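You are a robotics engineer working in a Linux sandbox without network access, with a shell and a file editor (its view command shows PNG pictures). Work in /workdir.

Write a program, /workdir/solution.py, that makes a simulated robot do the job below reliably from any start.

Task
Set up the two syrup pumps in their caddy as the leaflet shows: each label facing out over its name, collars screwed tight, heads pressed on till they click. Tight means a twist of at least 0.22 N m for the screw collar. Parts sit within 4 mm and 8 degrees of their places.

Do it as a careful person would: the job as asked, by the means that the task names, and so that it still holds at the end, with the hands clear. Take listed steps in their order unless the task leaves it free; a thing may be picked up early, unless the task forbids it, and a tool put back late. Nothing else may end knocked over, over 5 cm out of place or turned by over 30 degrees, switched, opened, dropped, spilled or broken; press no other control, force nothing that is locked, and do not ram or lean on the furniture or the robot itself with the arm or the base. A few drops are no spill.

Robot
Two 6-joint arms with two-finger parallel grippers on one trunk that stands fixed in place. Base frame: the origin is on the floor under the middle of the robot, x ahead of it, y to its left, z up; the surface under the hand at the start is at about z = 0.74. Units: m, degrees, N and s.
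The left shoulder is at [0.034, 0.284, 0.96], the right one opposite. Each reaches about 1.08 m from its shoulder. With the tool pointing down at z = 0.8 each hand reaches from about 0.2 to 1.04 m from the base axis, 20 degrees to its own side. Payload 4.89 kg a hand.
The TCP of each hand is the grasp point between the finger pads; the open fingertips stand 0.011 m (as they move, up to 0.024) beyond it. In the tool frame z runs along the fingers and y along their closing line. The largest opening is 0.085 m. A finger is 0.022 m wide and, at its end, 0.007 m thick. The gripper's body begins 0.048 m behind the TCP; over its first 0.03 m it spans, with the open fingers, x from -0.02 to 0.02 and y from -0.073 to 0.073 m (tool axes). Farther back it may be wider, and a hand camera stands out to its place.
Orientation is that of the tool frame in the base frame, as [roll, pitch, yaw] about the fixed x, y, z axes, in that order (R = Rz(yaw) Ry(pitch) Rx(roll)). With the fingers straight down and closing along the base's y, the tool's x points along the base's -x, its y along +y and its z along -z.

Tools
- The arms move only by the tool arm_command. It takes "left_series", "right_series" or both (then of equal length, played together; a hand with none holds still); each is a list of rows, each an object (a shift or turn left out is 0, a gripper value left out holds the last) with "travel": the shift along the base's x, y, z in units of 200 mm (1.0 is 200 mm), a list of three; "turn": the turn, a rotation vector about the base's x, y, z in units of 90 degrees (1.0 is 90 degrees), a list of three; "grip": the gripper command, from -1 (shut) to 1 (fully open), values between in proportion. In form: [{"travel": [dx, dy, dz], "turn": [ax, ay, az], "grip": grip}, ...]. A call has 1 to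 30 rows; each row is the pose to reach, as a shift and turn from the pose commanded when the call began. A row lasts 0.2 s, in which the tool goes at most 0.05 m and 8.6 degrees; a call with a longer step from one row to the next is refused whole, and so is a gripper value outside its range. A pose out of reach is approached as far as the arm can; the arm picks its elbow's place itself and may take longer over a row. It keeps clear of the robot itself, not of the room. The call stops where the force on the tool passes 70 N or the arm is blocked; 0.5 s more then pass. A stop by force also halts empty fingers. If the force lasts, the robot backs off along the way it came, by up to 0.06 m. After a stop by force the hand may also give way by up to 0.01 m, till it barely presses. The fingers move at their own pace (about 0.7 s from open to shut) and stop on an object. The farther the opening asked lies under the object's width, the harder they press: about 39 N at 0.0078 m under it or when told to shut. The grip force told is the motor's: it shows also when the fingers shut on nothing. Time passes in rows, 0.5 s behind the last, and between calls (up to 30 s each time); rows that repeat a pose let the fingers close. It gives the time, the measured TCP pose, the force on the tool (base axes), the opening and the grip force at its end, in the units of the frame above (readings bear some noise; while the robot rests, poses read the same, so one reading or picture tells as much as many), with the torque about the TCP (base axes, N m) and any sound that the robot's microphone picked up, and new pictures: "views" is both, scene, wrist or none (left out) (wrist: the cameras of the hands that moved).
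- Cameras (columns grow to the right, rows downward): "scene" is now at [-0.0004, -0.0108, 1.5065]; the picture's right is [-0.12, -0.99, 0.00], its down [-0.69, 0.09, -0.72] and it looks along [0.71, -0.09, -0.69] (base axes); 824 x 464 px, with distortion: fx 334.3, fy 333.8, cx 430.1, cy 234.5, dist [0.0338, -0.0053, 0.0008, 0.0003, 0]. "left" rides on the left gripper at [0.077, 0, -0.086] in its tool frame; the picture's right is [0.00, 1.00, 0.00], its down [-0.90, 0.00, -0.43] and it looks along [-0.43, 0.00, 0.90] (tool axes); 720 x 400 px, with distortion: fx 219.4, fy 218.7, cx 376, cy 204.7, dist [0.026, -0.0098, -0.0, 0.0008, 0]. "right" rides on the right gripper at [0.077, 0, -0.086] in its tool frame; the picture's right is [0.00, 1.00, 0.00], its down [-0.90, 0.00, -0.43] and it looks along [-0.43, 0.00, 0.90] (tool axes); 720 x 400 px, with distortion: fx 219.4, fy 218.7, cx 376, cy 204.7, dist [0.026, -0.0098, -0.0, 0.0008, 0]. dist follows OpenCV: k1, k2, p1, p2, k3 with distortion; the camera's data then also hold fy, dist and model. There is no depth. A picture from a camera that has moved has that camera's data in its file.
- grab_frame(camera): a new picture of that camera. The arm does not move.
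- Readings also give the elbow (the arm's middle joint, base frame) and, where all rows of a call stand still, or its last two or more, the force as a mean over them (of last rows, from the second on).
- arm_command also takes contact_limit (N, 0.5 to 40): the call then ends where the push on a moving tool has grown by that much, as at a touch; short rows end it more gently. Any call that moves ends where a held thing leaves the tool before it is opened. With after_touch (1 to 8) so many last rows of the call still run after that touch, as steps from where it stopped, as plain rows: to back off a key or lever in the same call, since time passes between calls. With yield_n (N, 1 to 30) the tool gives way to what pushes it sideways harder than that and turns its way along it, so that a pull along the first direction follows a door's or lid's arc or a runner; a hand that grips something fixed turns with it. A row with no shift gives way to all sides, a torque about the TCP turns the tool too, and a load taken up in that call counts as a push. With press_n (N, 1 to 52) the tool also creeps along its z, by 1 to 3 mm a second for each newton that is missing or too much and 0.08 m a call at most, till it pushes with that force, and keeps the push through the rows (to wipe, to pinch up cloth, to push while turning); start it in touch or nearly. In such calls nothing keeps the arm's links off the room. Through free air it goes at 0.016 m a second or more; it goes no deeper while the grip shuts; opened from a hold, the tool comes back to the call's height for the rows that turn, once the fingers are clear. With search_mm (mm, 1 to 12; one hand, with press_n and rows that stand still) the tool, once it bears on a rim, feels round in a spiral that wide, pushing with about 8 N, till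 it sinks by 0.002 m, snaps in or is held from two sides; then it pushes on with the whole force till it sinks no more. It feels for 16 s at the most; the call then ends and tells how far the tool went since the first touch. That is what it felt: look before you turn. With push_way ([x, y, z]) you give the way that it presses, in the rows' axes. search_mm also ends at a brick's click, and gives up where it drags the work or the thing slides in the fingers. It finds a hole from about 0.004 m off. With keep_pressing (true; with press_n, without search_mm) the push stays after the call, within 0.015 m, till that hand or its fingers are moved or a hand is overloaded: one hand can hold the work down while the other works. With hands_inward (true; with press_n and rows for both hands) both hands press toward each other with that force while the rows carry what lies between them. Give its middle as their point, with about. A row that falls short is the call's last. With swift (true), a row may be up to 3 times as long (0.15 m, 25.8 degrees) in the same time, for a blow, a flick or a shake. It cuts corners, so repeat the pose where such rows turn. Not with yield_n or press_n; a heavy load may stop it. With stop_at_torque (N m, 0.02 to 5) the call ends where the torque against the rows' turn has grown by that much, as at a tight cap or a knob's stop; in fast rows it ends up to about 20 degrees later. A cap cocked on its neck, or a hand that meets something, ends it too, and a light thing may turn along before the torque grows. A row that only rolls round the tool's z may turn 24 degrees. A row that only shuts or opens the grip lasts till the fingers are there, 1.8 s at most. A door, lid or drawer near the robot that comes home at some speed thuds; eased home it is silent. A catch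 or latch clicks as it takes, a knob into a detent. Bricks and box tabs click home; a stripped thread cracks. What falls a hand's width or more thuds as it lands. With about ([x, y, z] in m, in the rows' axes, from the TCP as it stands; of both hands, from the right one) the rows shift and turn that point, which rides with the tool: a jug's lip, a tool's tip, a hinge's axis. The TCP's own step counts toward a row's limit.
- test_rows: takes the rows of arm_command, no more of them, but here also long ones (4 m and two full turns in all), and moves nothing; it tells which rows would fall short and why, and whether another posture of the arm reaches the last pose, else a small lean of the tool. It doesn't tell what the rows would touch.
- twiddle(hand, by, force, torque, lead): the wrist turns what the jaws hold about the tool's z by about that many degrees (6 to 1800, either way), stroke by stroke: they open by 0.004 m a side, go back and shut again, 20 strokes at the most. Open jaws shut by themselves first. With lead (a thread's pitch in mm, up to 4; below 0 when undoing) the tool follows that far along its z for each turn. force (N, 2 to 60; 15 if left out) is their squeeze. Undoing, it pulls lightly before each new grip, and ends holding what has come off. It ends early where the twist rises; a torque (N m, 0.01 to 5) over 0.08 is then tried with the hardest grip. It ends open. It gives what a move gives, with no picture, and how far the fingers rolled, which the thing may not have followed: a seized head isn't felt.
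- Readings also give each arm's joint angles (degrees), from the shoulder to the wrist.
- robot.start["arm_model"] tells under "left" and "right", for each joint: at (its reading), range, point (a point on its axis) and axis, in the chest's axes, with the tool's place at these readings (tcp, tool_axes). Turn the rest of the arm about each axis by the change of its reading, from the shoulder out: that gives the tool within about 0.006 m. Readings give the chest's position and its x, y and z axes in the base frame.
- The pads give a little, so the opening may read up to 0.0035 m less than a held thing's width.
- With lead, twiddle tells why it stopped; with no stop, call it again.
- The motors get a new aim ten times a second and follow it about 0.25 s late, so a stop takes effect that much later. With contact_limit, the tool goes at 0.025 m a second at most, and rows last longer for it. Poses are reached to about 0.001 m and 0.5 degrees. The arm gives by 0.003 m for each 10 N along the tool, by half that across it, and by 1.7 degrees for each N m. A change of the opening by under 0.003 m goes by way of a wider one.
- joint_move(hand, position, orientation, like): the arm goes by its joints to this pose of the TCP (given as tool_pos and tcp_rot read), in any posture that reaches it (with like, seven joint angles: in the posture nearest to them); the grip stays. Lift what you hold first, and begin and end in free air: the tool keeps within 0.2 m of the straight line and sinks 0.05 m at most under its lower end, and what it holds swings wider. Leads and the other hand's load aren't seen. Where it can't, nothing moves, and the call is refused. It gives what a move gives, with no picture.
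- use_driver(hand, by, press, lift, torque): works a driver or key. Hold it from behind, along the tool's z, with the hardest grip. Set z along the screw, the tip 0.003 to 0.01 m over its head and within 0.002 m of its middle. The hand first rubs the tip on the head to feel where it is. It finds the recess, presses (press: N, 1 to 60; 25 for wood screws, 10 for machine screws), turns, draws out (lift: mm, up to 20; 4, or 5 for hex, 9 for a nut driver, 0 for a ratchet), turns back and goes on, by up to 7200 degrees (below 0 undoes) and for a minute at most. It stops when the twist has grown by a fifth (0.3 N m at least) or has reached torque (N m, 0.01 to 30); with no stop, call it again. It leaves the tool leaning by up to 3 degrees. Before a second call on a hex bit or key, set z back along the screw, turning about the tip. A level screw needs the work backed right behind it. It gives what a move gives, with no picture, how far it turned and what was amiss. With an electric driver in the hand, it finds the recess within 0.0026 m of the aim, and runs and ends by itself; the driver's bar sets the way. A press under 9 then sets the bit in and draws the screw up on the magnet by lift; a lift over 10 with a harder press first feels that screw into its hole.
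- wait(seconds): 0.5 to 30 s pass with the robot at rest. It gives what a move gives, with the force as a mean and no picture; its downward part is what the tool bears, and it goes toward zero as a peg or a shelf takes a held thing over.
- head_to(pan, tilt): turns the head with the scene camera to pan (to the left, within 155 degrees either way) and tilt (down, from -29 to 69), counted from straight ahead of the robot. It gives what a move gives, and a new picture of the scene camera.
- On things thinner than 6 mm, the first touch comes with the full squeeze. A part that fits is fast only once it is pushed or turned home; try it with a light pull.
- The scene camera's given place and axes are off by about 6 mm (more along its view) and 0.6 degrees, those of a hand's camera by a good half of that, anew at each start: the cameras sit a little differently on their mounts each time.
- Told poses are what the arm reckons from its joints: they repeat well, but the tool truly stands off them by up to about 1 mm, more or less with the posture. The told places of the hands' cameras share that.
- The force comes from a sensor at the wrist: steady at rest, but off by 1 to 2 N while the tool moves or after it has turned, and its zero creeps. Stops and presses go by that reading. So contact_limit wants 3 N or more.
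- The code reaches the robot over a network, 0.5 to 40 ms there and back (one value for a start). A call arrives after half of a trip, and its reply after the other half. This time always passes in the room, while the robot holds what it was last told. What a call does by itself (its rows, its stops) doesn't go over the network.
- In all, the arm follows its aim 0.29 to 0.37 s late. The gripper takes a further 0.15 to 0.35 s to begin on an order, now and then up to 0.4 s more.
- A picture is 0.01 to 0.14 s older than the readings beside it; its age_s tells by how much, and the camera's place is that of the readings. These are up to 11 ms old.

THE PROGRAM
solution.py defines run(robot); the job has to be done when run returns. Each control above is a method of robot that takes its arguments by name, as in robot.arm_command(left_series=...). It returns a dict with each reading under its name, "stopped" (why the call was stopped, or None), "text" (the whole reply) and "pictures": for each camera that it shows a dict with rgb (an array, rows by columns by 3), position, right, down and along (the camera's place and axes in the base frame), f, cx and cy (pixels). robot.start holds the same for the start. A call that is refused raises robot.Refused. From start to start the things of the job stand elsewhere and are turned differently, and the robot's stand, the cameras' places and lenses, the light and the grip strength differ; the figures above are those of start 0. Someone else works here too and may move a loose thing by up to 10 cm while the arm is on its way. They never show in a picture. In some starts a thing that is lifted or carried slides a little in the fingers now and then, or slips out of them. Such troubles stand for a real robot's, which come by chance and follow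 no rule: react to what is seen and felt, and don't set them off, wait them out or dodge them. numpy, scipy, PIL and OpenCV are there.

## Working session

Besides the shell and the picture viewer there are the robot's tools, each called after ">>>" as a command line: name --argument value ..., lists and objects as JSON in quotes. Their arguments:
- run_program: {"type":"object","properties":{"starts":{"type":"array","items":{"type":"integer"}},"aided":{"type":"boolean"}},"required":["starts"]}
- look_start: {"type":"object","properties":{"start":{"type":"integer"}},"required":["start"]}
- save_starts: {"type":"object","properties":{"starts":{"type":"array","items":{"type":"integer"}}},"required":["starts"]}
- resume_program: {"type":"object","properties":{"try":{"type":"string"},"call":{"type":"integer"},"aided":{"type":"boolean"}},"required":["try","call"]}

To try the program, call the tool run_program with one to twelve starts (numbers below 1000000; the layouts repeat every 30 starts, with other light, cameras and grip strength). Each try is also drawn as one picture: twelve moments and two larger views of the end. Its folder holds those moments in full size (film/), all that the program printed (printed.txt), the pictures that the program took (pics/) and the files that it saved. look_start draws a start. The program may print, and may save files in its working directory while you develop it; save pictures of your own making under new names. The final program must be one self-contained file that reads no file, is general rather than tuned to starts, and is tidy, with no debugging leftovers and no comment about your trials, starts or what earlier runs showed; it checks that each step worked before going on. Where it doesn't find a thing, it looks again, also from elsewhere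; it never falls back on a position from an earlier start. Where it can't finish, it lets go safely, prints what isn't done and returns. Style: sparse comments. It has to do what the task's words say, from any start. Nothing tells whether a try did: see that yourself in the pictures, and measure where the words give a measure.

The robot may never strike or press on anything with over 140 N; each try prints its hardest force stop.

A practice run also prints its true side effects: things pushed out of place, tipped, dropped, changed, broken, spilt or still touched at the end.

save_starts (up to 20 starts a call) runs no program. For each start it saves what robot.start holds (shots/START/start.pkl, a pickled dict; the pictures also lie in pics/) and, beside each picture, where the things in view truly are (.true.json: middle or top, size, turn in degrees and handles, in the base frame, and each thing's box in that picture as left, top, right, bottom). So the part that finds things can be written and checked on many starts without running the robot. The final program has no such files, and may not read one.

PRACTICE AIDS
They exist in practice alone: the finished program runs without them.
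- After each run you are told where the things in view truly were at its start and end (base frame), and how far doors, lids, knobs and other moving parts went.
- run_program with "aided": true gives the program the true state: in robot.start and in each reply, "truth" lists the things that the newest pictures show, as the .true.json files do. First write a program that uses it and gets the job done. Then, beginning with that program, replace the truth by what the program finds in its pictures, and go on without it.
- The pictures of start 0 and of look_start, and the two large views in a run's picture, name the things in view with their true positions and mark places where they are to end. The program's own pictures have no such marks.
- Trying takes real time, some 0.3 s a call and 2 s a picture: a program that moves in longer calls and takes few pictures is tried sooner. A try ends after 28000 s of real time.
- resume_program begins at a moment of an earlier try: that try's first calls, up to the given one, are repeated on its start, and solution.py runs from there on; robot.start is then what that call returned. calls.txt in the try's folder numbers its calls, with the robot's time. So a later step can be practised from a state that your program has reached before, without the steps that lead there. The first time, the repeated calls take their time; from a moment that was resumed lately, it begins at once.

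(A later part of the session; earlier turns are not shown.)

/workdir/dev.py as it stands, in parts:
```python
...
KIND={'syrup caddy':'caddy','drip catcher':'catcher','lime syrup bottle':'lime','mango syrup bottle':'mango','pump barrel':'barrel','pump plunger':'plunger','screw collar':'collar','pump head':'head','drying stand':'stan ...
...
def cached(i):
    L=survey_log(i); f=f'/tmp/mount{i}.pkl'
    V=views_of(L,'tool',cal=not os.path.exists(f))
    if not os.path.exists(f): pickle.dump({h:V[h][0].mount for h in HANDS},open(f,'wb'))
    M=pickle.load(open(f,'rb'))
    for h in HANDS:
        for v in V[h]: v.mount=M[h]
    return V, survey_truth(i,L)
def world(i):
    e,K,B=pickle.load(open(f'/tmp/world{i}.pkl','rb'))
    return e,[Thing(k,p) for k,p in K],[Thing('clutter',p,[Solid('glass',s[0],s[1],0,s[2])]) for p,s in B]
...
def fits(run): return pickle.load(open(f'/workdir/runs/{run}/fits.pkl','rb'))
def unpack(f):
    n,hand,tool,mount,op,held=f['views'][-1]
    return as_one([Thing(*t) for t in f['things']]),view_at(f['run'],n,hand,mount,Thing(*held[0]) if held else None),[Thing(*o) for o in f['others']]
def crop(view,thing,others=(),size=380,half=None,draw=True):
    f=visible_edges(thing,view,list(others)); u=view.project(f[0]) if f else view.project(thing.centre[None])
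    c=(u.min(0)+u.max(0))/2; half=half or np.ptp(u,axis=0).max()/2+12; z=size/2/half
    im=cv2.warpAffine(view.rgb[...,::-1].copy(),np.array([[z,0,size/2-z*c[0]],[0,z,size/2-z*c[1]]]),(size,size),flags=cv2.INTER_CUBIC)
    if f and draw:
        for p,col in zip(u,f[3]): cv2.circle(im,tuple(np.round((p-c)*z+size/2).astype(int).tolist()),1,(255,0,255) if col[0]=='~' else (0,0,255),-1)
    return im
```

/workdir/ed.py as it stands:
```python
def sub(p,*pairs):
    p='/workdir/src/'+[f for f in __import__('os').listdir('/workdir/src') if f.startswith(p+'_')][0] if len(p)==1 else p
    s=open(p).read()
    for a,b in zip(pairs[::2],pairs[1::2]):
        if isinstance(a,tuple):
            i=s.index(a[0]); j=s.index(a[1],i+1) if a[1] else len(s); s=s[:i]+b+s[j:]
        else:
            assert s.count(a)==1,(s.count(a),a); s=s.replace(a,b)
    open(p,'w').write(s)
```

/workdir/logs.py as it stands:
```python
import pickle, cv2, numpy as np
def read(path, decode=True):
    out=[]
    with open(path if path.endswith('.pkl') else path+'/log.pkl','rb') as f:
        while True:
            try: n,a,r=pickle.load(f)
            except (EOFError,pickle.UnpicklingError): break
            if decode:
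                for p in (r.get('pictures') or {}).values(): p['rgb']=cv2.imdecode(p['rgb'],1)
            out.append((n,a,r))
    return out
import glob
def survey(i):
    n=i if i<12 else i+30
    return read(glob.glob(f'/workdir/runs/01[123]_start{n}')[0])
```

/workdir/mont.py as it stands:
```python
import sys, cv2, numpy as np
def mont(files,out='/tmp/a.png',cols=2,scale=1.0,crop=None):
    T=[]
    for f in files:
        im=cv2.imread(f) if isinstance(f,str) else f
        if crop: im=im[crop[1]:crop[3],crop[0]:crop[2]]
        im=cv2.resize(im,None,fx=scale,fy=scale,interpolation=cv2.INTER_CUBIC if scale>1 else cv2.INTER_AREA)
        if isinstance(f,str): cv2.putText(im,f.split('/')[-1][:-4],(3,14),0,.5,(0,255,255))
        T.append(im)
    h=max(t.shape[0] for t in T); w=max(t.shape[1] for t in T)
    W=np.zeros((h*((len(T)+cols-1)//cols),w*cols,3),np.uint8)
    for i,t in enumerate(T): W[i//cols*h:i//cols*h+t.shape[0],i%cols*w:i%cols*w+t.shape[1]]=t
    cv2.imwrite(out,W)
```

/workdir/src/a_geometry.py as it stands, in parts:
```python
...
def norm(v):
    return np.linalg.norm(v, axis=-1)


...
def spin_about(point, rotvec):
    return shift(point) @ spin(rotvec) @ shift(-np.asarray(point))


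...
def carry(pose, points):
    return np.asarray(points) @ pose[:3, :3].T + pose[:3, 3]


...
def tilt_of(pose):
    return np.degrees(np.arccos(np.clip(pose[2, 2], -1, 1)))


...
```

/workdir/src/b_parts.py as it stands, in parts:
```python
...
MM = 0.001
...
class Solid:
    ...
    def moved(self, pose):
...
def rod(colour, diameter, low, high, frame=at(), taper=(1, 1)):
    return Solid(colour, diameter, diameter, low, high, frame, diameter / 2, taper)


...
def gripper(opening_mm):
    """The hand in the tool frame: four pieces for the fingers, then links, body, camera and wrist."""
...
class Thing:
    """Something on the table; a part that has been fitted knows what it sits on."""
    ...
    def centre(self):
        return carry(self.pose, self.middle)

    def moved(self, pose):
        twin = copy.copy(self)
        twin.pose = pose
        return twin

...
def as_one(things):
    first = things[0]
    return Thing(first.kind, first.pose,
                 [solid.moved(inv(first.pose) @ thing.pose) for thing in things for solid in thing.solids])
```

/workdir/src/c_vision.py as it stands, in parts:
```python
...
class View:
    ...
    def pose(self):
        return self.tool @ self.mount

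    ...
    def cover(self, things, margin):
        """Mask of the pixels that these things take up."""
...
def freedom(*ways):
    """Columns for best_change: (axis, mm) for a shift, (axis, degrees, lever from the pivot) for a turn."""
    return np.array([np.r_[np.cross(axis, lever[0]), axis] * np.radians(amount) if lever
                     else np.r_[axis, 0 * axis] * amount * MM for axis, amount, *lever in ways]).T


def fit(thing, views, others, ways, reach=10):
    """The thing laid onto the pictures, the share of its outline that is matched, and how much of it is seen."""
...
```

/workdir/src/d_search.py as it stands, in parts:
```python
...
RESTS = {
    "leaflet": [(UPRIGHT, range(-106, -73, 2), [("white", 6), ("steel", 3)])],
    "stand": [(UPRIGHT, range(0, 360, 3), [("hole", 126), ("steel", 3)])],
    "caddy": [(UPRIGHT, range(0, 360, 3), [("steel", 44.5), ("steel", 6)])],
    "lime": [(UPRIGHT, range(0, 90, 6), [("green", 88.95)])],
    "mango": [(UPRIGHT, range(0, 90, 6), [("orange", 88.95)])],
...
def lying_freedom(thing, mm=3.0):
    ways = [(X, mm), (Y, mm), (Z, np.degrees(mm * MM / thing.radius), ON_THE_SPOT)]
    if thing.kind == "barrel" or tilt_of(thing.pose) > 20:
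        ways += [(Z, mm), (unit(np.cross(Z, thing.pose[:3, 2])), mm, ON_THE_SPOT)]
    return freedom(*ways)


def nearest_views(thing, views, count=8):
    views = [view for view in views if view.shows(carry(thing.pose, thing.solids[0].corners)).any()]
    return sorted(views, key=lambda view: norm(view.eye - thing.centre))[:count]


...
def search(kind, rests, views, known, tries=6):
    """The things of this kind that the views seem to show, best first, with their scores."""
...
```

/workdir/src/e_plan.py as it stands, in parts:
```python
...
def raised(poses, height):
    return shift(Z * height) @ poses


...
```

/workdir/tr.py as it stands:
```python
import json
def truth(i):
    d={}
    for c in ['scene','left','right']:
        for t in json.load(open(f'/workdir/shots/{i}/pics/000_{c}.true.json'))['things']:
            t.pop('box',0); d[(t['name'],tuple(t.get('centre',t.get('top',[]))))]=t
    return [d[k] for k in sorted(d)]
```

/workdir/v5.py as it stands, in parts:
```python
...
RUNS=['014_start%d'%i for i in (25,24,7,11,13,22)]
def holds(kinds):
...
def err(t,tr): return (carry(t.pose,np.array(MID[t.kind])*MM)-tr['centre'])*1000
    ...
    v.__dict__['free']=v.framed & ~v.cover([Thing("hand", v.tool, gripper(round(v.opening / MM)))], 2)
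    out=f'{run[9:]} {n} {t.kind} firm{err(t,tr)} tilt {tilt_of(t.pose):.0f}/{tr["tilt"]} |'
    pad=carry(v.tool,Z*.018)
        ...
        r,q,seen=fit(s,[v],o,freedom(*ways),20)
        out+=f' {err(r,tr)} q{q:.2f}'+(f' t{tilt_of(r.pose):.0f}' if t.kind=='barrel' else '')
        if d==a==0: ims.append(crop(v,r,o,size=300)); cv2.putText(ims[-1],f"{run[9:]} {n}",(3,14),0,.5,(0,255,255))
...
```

View /tmp/a.png

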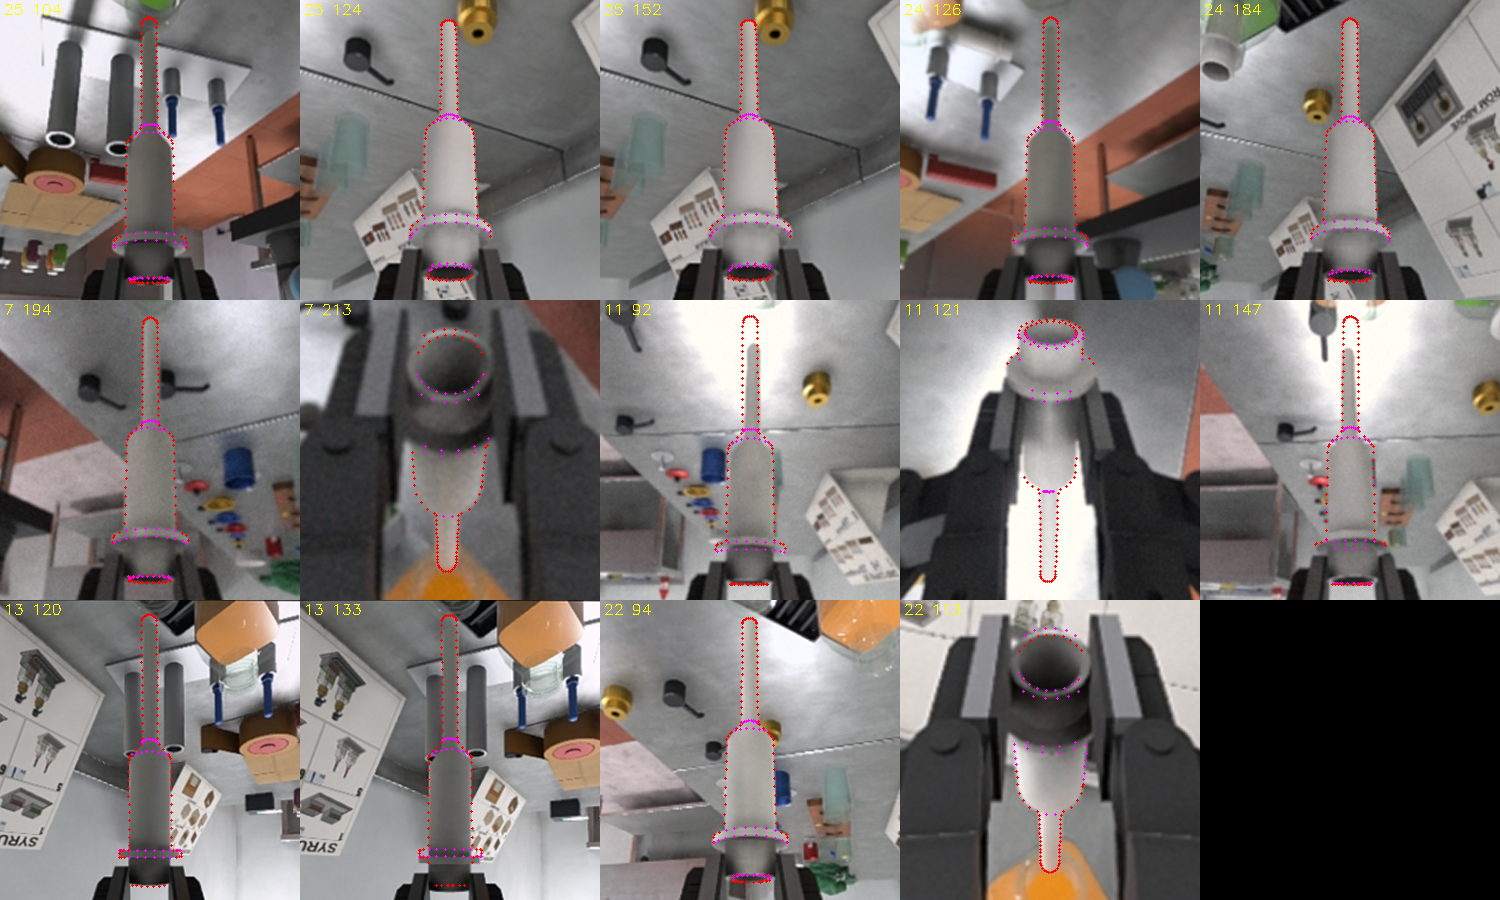

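```bash
cd /workdir && export OMP_NUM_THREADS=1 OPENBLAS_NUM_THREADS=1; cat > v6.py <<'E'
from v5 import *
S=[rod("steel", 7.6, 0.5, 3,taper=(.5,1)),rod("steel", 7.6, 3, 64), rod("steel", 21, 64, 72.5, taper=(0.36, 1)), rod("steel", 21, 72.5, 134), rod("hole", 16.5, 133.9, 134.1), rod("steel", 30, 118, 121)]
ims=[]
for run,n,t,v,o,tr in holds(['barrel']):
    t=Thing('barrel',t.pose,S)
    v.__dict__['free']=v.framed & ~v.cover([Thing("hand", v.tool, gripper(round(v.opening / MM)))], int(sys.argv[1]))
    out=f'{run[9:]} {n} firm{err(t,tr)} tilt {tilt_of(t.pose):.0f}/{tr["tilt"]} |'
    pad=carry(t.pose,Z*.13)
    for d,a in ((0,0),(0,7),(0,-7),(5,0)):
        s=t.moved(spin_about(pad,v.tool[:3,1]*a)@raised(t.pose,d*MM))
        ways=[(X,.6),(Y,.6),(Z,2.5),(v.tool[:3,1],5,s.centre-pad),(np.cross(v.tool[:3,1],t.pose[:3,2]),.7,s.centre-pad)]
        r,q,seen=fit(s,[v],o,freedom(*ways),20)
        out+=f' {err(r,tr)} q{q:.2f}'+(f' t{tilt_of(r.pose):.0f}')
        if d==a==0: ims.append(crop(v,r,o,size=300)); cv2.putText(ims[-1],f"{run[9:]} {n}",(3,14),0,.5,(0,255,255))
    print(' '.join(out.split()))
mont(ims,cols=5)
E
python v6.py 2; python v6.py 5 | cut -c1-90
```

```text
25 104 firm[-0.2 -0.1 0.5] tilt 0/1 | [-0.9 0.2 0.4] q0.62 t0 [-0.9 0.1 0.4] q0.60 t0 [-1. 0.3 0.4] q0.62 t0 [-1. 0.3 0.4] q0.61 t0
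25 124 firm[-4. 7.2 -0. ] tilt 0/8 | [-0.2 0.4 0.1] q0.66 t7 [-0.5 0.8 -0.1] q0.58 t7 [-0.3 0.6 0.2] q0.66 t7 [-0.4 0.6 0.3] q0.65 t7
25 152 firm[-4.8 6.8 -0. ] tilt 0/8 | [-0.9 -0.1 0.1] q0.63 t8 [-0.8 -0.4 -0.1] q0.61 t7 [-1. 0.1 0.2] q0.64 t8 [-1.1 0.2 0.2] q0.63 t8
24 126 firm[ 1.3 -1.7 0.5] tilt 0/1 | [ 0.2 -0.4 0.2] q0.51 t1 [ 0.3 -0.4 0.2] q0.50 t1 [ 0.2 -0.4 0.2] q0.51 t1 [ 0.3 -0.4 0.2] q0.51 t1
24 184 firm[-2. 5.2 0.4] tilt 0/4 | [0.2 1. 0.2] q0.62 t4 [-0.3 1.9 0. ] q0.58 t3 [0.1 1. 0.2] q0.63 t4 [0.1 1.2 0.3] q0.63 t4
7 194 firm[-1.3 -0. 0.1] tilt 1/0 | [-0.6 0.3 -0.1] q0.44 t1 [-0.1 1.2 -0.1] q0.44 t1 [-0.7 0.2 -0.2] q0.44 t1 [-0.7 0.1 -0.1] q0.44 t1
7 213 firm[0.3 1. 0.3] tilt 0/2 | [-0.1 0.2 -0.8] q0.51 t1 [-0.2 -0.1 -1.3] q0.51 t1 [-0.1 0.1 -1.1] q0.50 t1 [-0.1 0.2 -0.9] q0.53 t1
11 92 firm[-1.1 0.5 0.9] tilt 5/5 | [0.3 0.3 0.4] q0.57 t5 [0.3 0.2 0.4] q0.57 t4 [0.3 0.2 0.4] q0.58 t4 [0.3 0.4 0.5] q0.57 t5
11 121 firm[-0.3 -0.4 0.9] tilt 85/84 | [-0.2 0. -1.3] q0.51 t84 [-0.2 0.3 -1.7] q0.51 t84 [-0.2 0.6 -1.6] q0.49 t84 [-0.2 -0. -1.3] q0.51 t84
11 147 firm[ 0.8 0.3 -2.3] tilt 2/7 | [-0.7 -1.8 -0.8] q0.54 t5 [-0.6 -1.7 -0.9] q0.55 t5 [-0.7 -1.8 -0.8] q0.54 t5 [-0.6 -1.7 -0.8] q0.54 t5
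13 120 firm[ 0.6 -1. 1.2] tilt 1/1 | [-0.4 -1.5 0.5] q0.55 t1 [-1.5 -3.7 0.1] q0.51 t3 [0.6 0.2 0.7] q0.54 t1 [-0.4 -1.4 0.5] q0.55 t1
13 133 firm[ 0. -1.4 1.2] tilt 1/1 | [-0.8 -1.7 0.4] q0.53 t1 [-2.5 -4.8 -0. ] q0.53 t4 [-0.3 -0.8 0.4] q0.54 t1 [-2.4 -4.7 -0.1] q0.53 t4
22 94 firm[0.3 2.5 0.5] tilt 0/0 | [0.1 1.9 0.3] q0.64 t0 [0.1 1.8 0.3] q0.63 t0 [0. 1.7 0.3] q0.64 t0 [0.1 1.8 0.3] q0.64 t0
22 113 firm[-0.3 0.1 -1.3] tilt 0/0 | [-0.6 -0.2 -0.7] q0.67 t0 [-0.5 -0.2 -0.9] q0.66 t0 [-0.6 -0.2 -0.8] q0.66 t0 [-0.7 -0.2 -0.5] q0.67 t0
25 104 firm[-0.2 -0.1 0.5] tilt 0/1 | [-1. 0.2 0.4] q0.62 t0 [-0.9 0.1 0.4] q0.61 t0 [-1. 
25 124 firm[-4. 7.2 -0. ] tilt 0/8 | [-0.1 0.3 0.1] q0.66 t7 [-0.5 0.9 -0.2] q0.59 t7 [-0.
25 152 firm[-4.8 6.8 -0. ] tilt 0/8 | [-0.9 -0.1 0.1] q0.65 t8 [-0.7 -0.4 -0.1] q0.62 t7 [
24 126 firm[ 1.3 -1.7 0.5] tilt 0/1 | [ 0.3 -0.4 0.2] q0.51 t1 [ 0.3 -0.4 0.2] q0.50 t1 [ 
24 184 firm[-2. 5.2 0.4] tilt 0/4 | [0.2 1. 0.2] q0.63 t4 [-0.3 1.9 0. ] q0.58 t3 [0.2 1. 
7 194 firm[-1.3 -0. 0.1] tilt 1/0 | [-0.6 0.3 -0.1] q0.44 t1 [-0.1 1.2 -0.1] q0.44 t1 [-0.
7 213 firm[0.3 1. 0.3] tilt 0/2 | [-0.1 0.2 -0.8] q0.55 t1 [-0.2 -0. -1.2] q0.52 t1 [-0.1 
11 92 firm[-1.1 0.5 0.9] tilt 5/5 | [0.3 0.4 0.5] q0.58 t5 [0.3 0.3 0.4] q0.58 t4 [0.3 0.3
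11 121 firm[-0.3 -0.4 0.9] tilt 85/84 | [-0.2 0.1 -1.2] q0.48 t84 [-0.2 0.3 -1.6] q0.49 t8
11 147 firm[ 0.8 0.3 -2.3] tilt 2/7 | [-0.7 -1.8 -0.8] q0.53 t5 [-0.2 6.4 0.2] q0.42 t3 [-
13 120 firm[ 0.6 -1. 1.2] tilt 1/1 | [-0.4 -1.5 0.5] q0.54 t1 [-1.5 -3.7 0.1] q0.50 t3 [0.
13 133 firm[ 0. -1.4 1.2] tilt 1/1 | [-2.4 -4.8 -0.1] q0.51 t4 [-2.6 -4.9 -0. ] q0.51 t4 [
22 94 firm[0.3 2.5 0.5] tilt 0/0 | [0.1 1.9 0.3] q0.63 t0 [0.1 1.8 0.3] q0.64 t0 [0.1 1.8 
22 113 firm[-0.3 0.1 -1.3] tilt 0/0 | [-0.6 -0.2 -0.7] q0.67 t0 [-0.4 -0.2 -0.9] q0.66 t0 
```

```bash
cd /workdir && export OMP_NUM_THREADS=1 OPENBLAS_NUM_THREADS=1; cat det.sh; cat > e2.py <<'E'
from ed import sub
sub('b',('    "barrel": [rod(','    "plunger"'),'''    "barrel": [rod("grey", 7.6, 0.5, 3, taper=(0.5, 1)), rod("grey", 7.6, 3, 64),
               rod("grey", 21, 64, 72.5, taper=(0.36, 1)), rod("grey", 21, 72.5, 134), rod("hole", 16.5, 133.9, 134.1),
               rod("grey", 30, 118, 121)],
''')
sub('c','''if colour[0] == "~" or colour == "steel":''','''if colour[0] == "~" or colour in ("steel", "grey"):''','gripper(round(self.opening / MM)))], 5)','gripper(round(self.opening / MM)))], 3)')
E
python e2.py; cat > v7.py <<'E'
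from dev import *
for i in map(int,sys.argv[1:]):
    V,T=cached(i); V=V['right']+V['left']; e,K,B=world(i)
    known=[t for t in K if t.kind!='barrel']; out=f'{i}'
    for kind,known in (('barrel',known),('plunger',[t for t in known if t.kind not in('plunger','collar','head')])):
      TB=[t for t in T if t.kind==kind]; out+=' |'
      for s,t in search(kind,RESTS[kind][:1],V,known,8)[:4]:
        d=min(norm(t.centre-b.true_centre) for b in TB)*1000
        q=fit(t,nearest_views(t,V),known,lying_freedom(t,.5),4)[1]
        out+=f'  {s:.2f}/q{q:.2f}'+(f'({d:.1f})' if d<12 else '(X)')
    print(out,flush=True)
E
python v7.py $(seq 0 14) > /tmp/o1 & python v7.py $(seq 15 29) > /tmp/o2; wait; cat /tmp/o1 /tmp/o2
```

```text
export OMP_NUM_THREADS=1 OPENBLAS_NUM_THREADS=1
(python t4.py $(seq 0 14) 2>&1 | tail -20 | tr '\n' ';' | cut -c1-900 & python t4.py $(seq 15 29) 2>&1 | tail -20 | tr '\n' ';' | cut -c1-900; wait); python t4s.py
0 |  1.20/q0.74(1.0)  1.12/q0.74(1.1)  0.72/q0.79(X)  0.60/q0.33(X) |  0.86/q0.80(1.0)  0.86/q0.75(0.3)
1 |  1.17/q0.77(1.2)  1.11/q0.75(0.4)  0.72/q0.53(X)  0.71/q0.40(X) |  0.89/q0.79(1.2)  0.84/q0.74(0.3)
2 |  1.11/q0.67(1.1)  0.99/q0.72(0.6)  0.68/q0.58(X)  0.67/q0.41(X) |  0.91/q0.81(1.4)  0.91/q0.81(1.1)
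3 |  1.19/q0.71(0.7)  1.18/q0.70(0.9)  0.66/q0.33(X)  0.58/q0.30(X) |  0.88/q0.73(0.6)  0.82/q0.69(0.5)
4 |  1.08/q0.70(0.5)  0.97/q0.62(1.2)  0.67/q0.42(X)  0.59/q0.37(X) |  0.83/q0.64(0.2)  0.80/q0.62(0.3)
5 |  1.17/q0.72(1.5)  1.11/q0.78(2.0)  0.71/q0.60(X)  0.66/q0.39(X) |  0.86/q0.73(0.8)  0.85/q0.73(1.3)
6 |  1.28/q0.81(0.6)  1.18/q0.68(1.0)  0.64/q0.40(X)  0.55/q0.24(X) |  0.89/q0.76(0.5)  0.86/q0.76(0.2)
7 |  1.13/q0.67(1.0)  0.83/q0.55(0.6)  0.62/q0.36(X)  0.52/q0.35(X) |  0.81/q0.64(0.3)  0.80/q0.65(0.5)
8 |  1.11/q0.69(1.0)  1.02/q0.67(0.6)  0.68/q0.40(X)  0.61/q0.32(X) |  0.92/q0.76(1.3)  0.92/q0.74(1.4)
9 |  1.25/q0.78(1.7)  0.95/q0.68(1.4)  0.58/q0.31(X)  0.57/q0.32(X) |  0.88/q0.75(0.3)  0.87/q0.76(0.5)
10 |  1.25/q0.76(1.4)  1.04/q0.67(0.5)  0.68/q0.48(X)  0.68/q0.39(X) |  0.89/q0.78(0.5)  0.83/q0.71(0.5)
11 |  1.04/q0.66(0.5)  0.95/q0.69(1.0)  0.63/q0.48(X)  0.63/q0.26(X) |  0.86/q0.72(0.5)  0.85/q0.70(0.6)
12 |  1.15/q0.68(0.8)  1.14/q0.69(1.1)  0.68/q0.38(X)  0.63/q0.43(X) |  0.79/q0.61(1.9)  0.76/q0.61(0.9)
13 |  1.39/q0.79(0.4)  1.24/q0.74(1.0)  0.65/q0.34(X)  0.59/q0.27(X) |  0.91/q0.75(0.4)  0.86/q0.74(0.2)
14 |  1.28/q0.76(2.2)  1.12/q0.75(0.4)  0.66/q0.44(X)  0.62/q0.31(X) |  0.87/q0.79(0.3)  0.86/q0.77(1.0)
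15 |  1.02/q0.68(1.9)  0.99/q0.67(1.3)  0.68/q0.40(X)  0.57/q0.39(X) |  0.87/q0.74(1.0)  0.84/q0.68(1.0)
16 |  1.28/q0.79(1.6)  1.13/q0.73(1.0)  0.68/q0.37(X)  0.58/q0.31(X) |  0.89/q0.79(0.4)  0.86/q0.79(0.2)
17 |  1.23/q0.71(2.7)  0.91/q0.56(1.8)  0.58/q0.38(X)  0.52/q0.31(X) |  0.80/q0.69(2.4)  0.75/q0.56(0.8)
18 |  1.30/q0.75(0.6)  1.16/q0.69(0.7)  0.71/q0.31(X)  0.65/q0.29(X) |  0.88/q0.74(0.4)  0.83/q0.71(0.5)
19 |  1.11/q0.72(1.4)  1.06/q0.81(1.1)  0.66/q0.37(X)  0.64/q0.40(X) |  0.87/q0.77(1.0)  0.80/q0.68(0.3)
20 |  1.13/q0.72(0.2)  0.95/q0.66(1.0)  0.72/q0.44(X)  0.67/q0.44(X) |  0.90/q0.80(0.5)  0.86/q0.68(0.3)
21 |  1.33/q0.77(0.4)  1.13/q0.71(1.3)  0.65/q0.46(X)  0.62/q0.24(X) |  0.88/q0.76(0.3)  0.84/q0.75(0.2)
22 |  1.07/q0.68(0.5)  1.03/q0.67(0.6)  0.76/q0.62(X)  0.74/q0.47(X) |  0.87/q0.78(0.8)  0.86/q0.72(0.4)
23 |  1.07/q0.64(0.9)  1.07/q0.65(0.5)  0.76/q0.49(X)  0.70/q0.53(X) |  0.76/q0.62(0.4)  0.72/q0.65(1.0)
24 |  1.14/q0.70(1.5)  1.04/q0.73(1.1)  0.73/q0.46(X)  0.68/q0.46(X) |  0.88/q0.72(0.8)  0.87/q0.72(0.7)
25 |  1.32/q0.79(1.5)  1.25/q0.77(1.2)  0.66/q0.40(X) |  0.88/q0.75(0.3)  0.85/q0.71(0.7)
26 |  1.16/q0.67(1.8)  1.11/q0.67(1.8)  0.69/q0.28(X)  0.56/q0.19(X) |  0.78/q0.62(0.7)  0.76/q0.63(1.1)
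27 |  1.28/q0.75(0.3)  1.21/q0.71(0.5)  0.66/q0.35(X) |  0.90/q0.78(0.5)  0.85/q0.74(0.7)
28 |  1.33/q0.82(1.0)  1.15/q0.73(0.4)  0.61/q0.37(X)  0.60/q0.31(X) |  0.97/q0.85(0.5)  0.95/q0.83(0.4)
29 |  1.06/q0.67(0.4)  0.97/q0.64(0.6)  0.64/q0.36(X)  0.61/q0.62(X) |  0.88/q0.76(0.2)  0.79/q0.66(0.6)
```

```bash
cd /workdir && export OMP_NUM_THREADS=1 OPENBLAS_NUM_THREADS=1; cat > v8.py <<'E'
from v5 import *
def fix(t):
    if t.kind=='collar' and abs(t.pose[2,3]-.876)<.001: t.pose=raised(t.pose,-.009)
    return t
res=collections.defaultdict(list)
for run in RUNS:
    cnt=collections.Counter()
    for f in fits(run):
        if f['who']!='refit' or f['up']!='insert' or f['things'][0][0]=='caddy': continue
        _,v,o=unpack(f); G=[fix(Thing(*t)) for t in f['things']]; o=[fix(x) for x in o]
        held=v.held[0].kind if v.held else None
        key=(held,G[-1].kind,tuple((G[0].centre[:2]*20).round())); cnt[key]+=1
        if cnt[key]>1: continue
        for name,t,oo in (('top',G[-1],o+G[:-1]),('two',as_one(G[::-1][:2]),o+G[:-2]))[:1+(len(G)>1)]:
            T=[x for x in f['truth'] if KIND.get(x['name'])==t.kind]
            if not T: continue
            tr=min(T,key=lambda x:norm(t.centre-x['centre']))
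            ways=[(X,1.5),(Y,1.5)]+([] if held else [(Z,3,ON_THE_SPOT)])
            r,q,seen=fit(t,[v],oo,freedom(*ways),10)
            res[(held,t.kind,name)].append(f'{norm(err(t,tr)[:2]):.1f}>{norm(err(r,tr)[:2]):.1f} q{q:.2f}/{seen:.0f}')
for k,v in res.items(): print(k,*v,sep=' | ')
E
python v8.py
```

```text
(None, 'catcher', 'top') | 1.9>1.3 q0.56/100 | 0.6>1.0 q0.47/101 | 0.3>1.9 q0.51/98 | 0.7>0.6 q0.56/99 | 0.7>2.3 q0.43/98 | 1.0>2.2 q0.60/101
(None, 'lime', 'top') | 1.9>1.8 q0.43/45 | 0.9>0.6 q0.49/45 | 0.4>0.5 q0.48/43 | 1.0>1.1 q0.50/45 | 1.5>0.7 q0.54/45 | 0.3>0.1 q0.40/45
(None, 'mango', 'top') | 1.0>0.8 q0.63/44 | 0.5>0.6 q0.54/46 | 1.2>0.3 q0.61/43 | 0.4>1.3 q0.59/45 | 0.4>0.4 q0.59/44 | 0.9>0.7 q0.51/45
('barrel', 'lime', 'top') | 0.7>1.6 q0.65/29 | 0.9>1.0 q0.51/24 | 1.4>1.6 q0.41/29 | 0.7>1.1 q0.39/22 | 1.8>1.8 q0.00/0 | 0.5>0.6 q0.56/29
(None, 'barrel', 'top') | 1.3>1.7 q0.60/51 | 1.4>0.7 q0.48/53 | 1.2>0.9 q0.61/53 | 1.3>1.0 q0.42/52 | 0.5>0.6 q0.48/42 | 1.1>0.6 q0.35/52 | 0.7>0.4 q0.39/52 | 1.6>0.4 q0.63/51 | 1.1>0.9 q0.66/42
('barrel', 'mango', 'top') | 0.8>0.8 q0.67/28 | 1.7>0.8 q0.71/26 | 0.3>0.4 q0.37/12 | 2.6>0.8 q0.62/27 | 0.7>1.1 q0.67/11
('plunger', 'barrel', 'top') | 2.9>0.2 q0.61/22 | 0.9>0.5 q0.58/21 | 0.4>0.7 q0.59/21 | 2.7>1.1 q0.76/21 | 0.9>0.1 q0.60/23 | 0.3>0.7 q0.57/21 | 1.1>0.7 q0.63/26
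(None, 'plunger', 'top') | 1.4>1.3 q0.62/14 | 0.3>0.4 q0.53/13 | 2.1>1.7 q0.50/14 | 0.3>0.5 q0.48/14 | 1.0>0.4 q0.75/12 | 2.1>1.5 q0.61/18
('collar', 'plunger', 'top') | 0.9>0.7 q0.58/4 | 1.9>2.0 q0.45/3 | 4.0>3.8 q0.40/4 | 1.7>1.2 q0.54/4 | 0.7>0.7 q0.46/4 | 0.7>0.6 q0.53/3
('collar', 'plunger', 'two') | 0.9>0.8 q0.67/29 | 1.9>1.1 q0.53/27 | 4.0>2.5 q0.71/30 | 1.7>1.4 q0.63/29 | 0.7>1.1 q0.54/29 | 0.7>1.0 q0.65/29
(None, 'collar', 'top') | 1.8>0.8 q0.54/33 | 1.0>0.4 q0.32/30 | 2.3>0.3 q0.44/34 | 1.6>0.8 q0.35/30 | 0.2>0.6 q0.57/31 | 2.9>0.9 q0.43/32
('head', 'collar', 'top') | 1.2>1.0 q0.66/26 | 1.3>0.3 q0.32/31 | 1.6>0.7 q0.53/19 | 0.6>0.6 q0.52/30
('head', 'collar', 'two') | 1.2>1.0 q0.61/34 | 1.3>0.3 q0.37/37 | 1.6>0.8 q0.48/26 | 0.6>0.6 q0.52/35
(None, 'head', 'top') | 3.2>1.1 q0.84/50 | 1.0>0.8 q0.87/66
```

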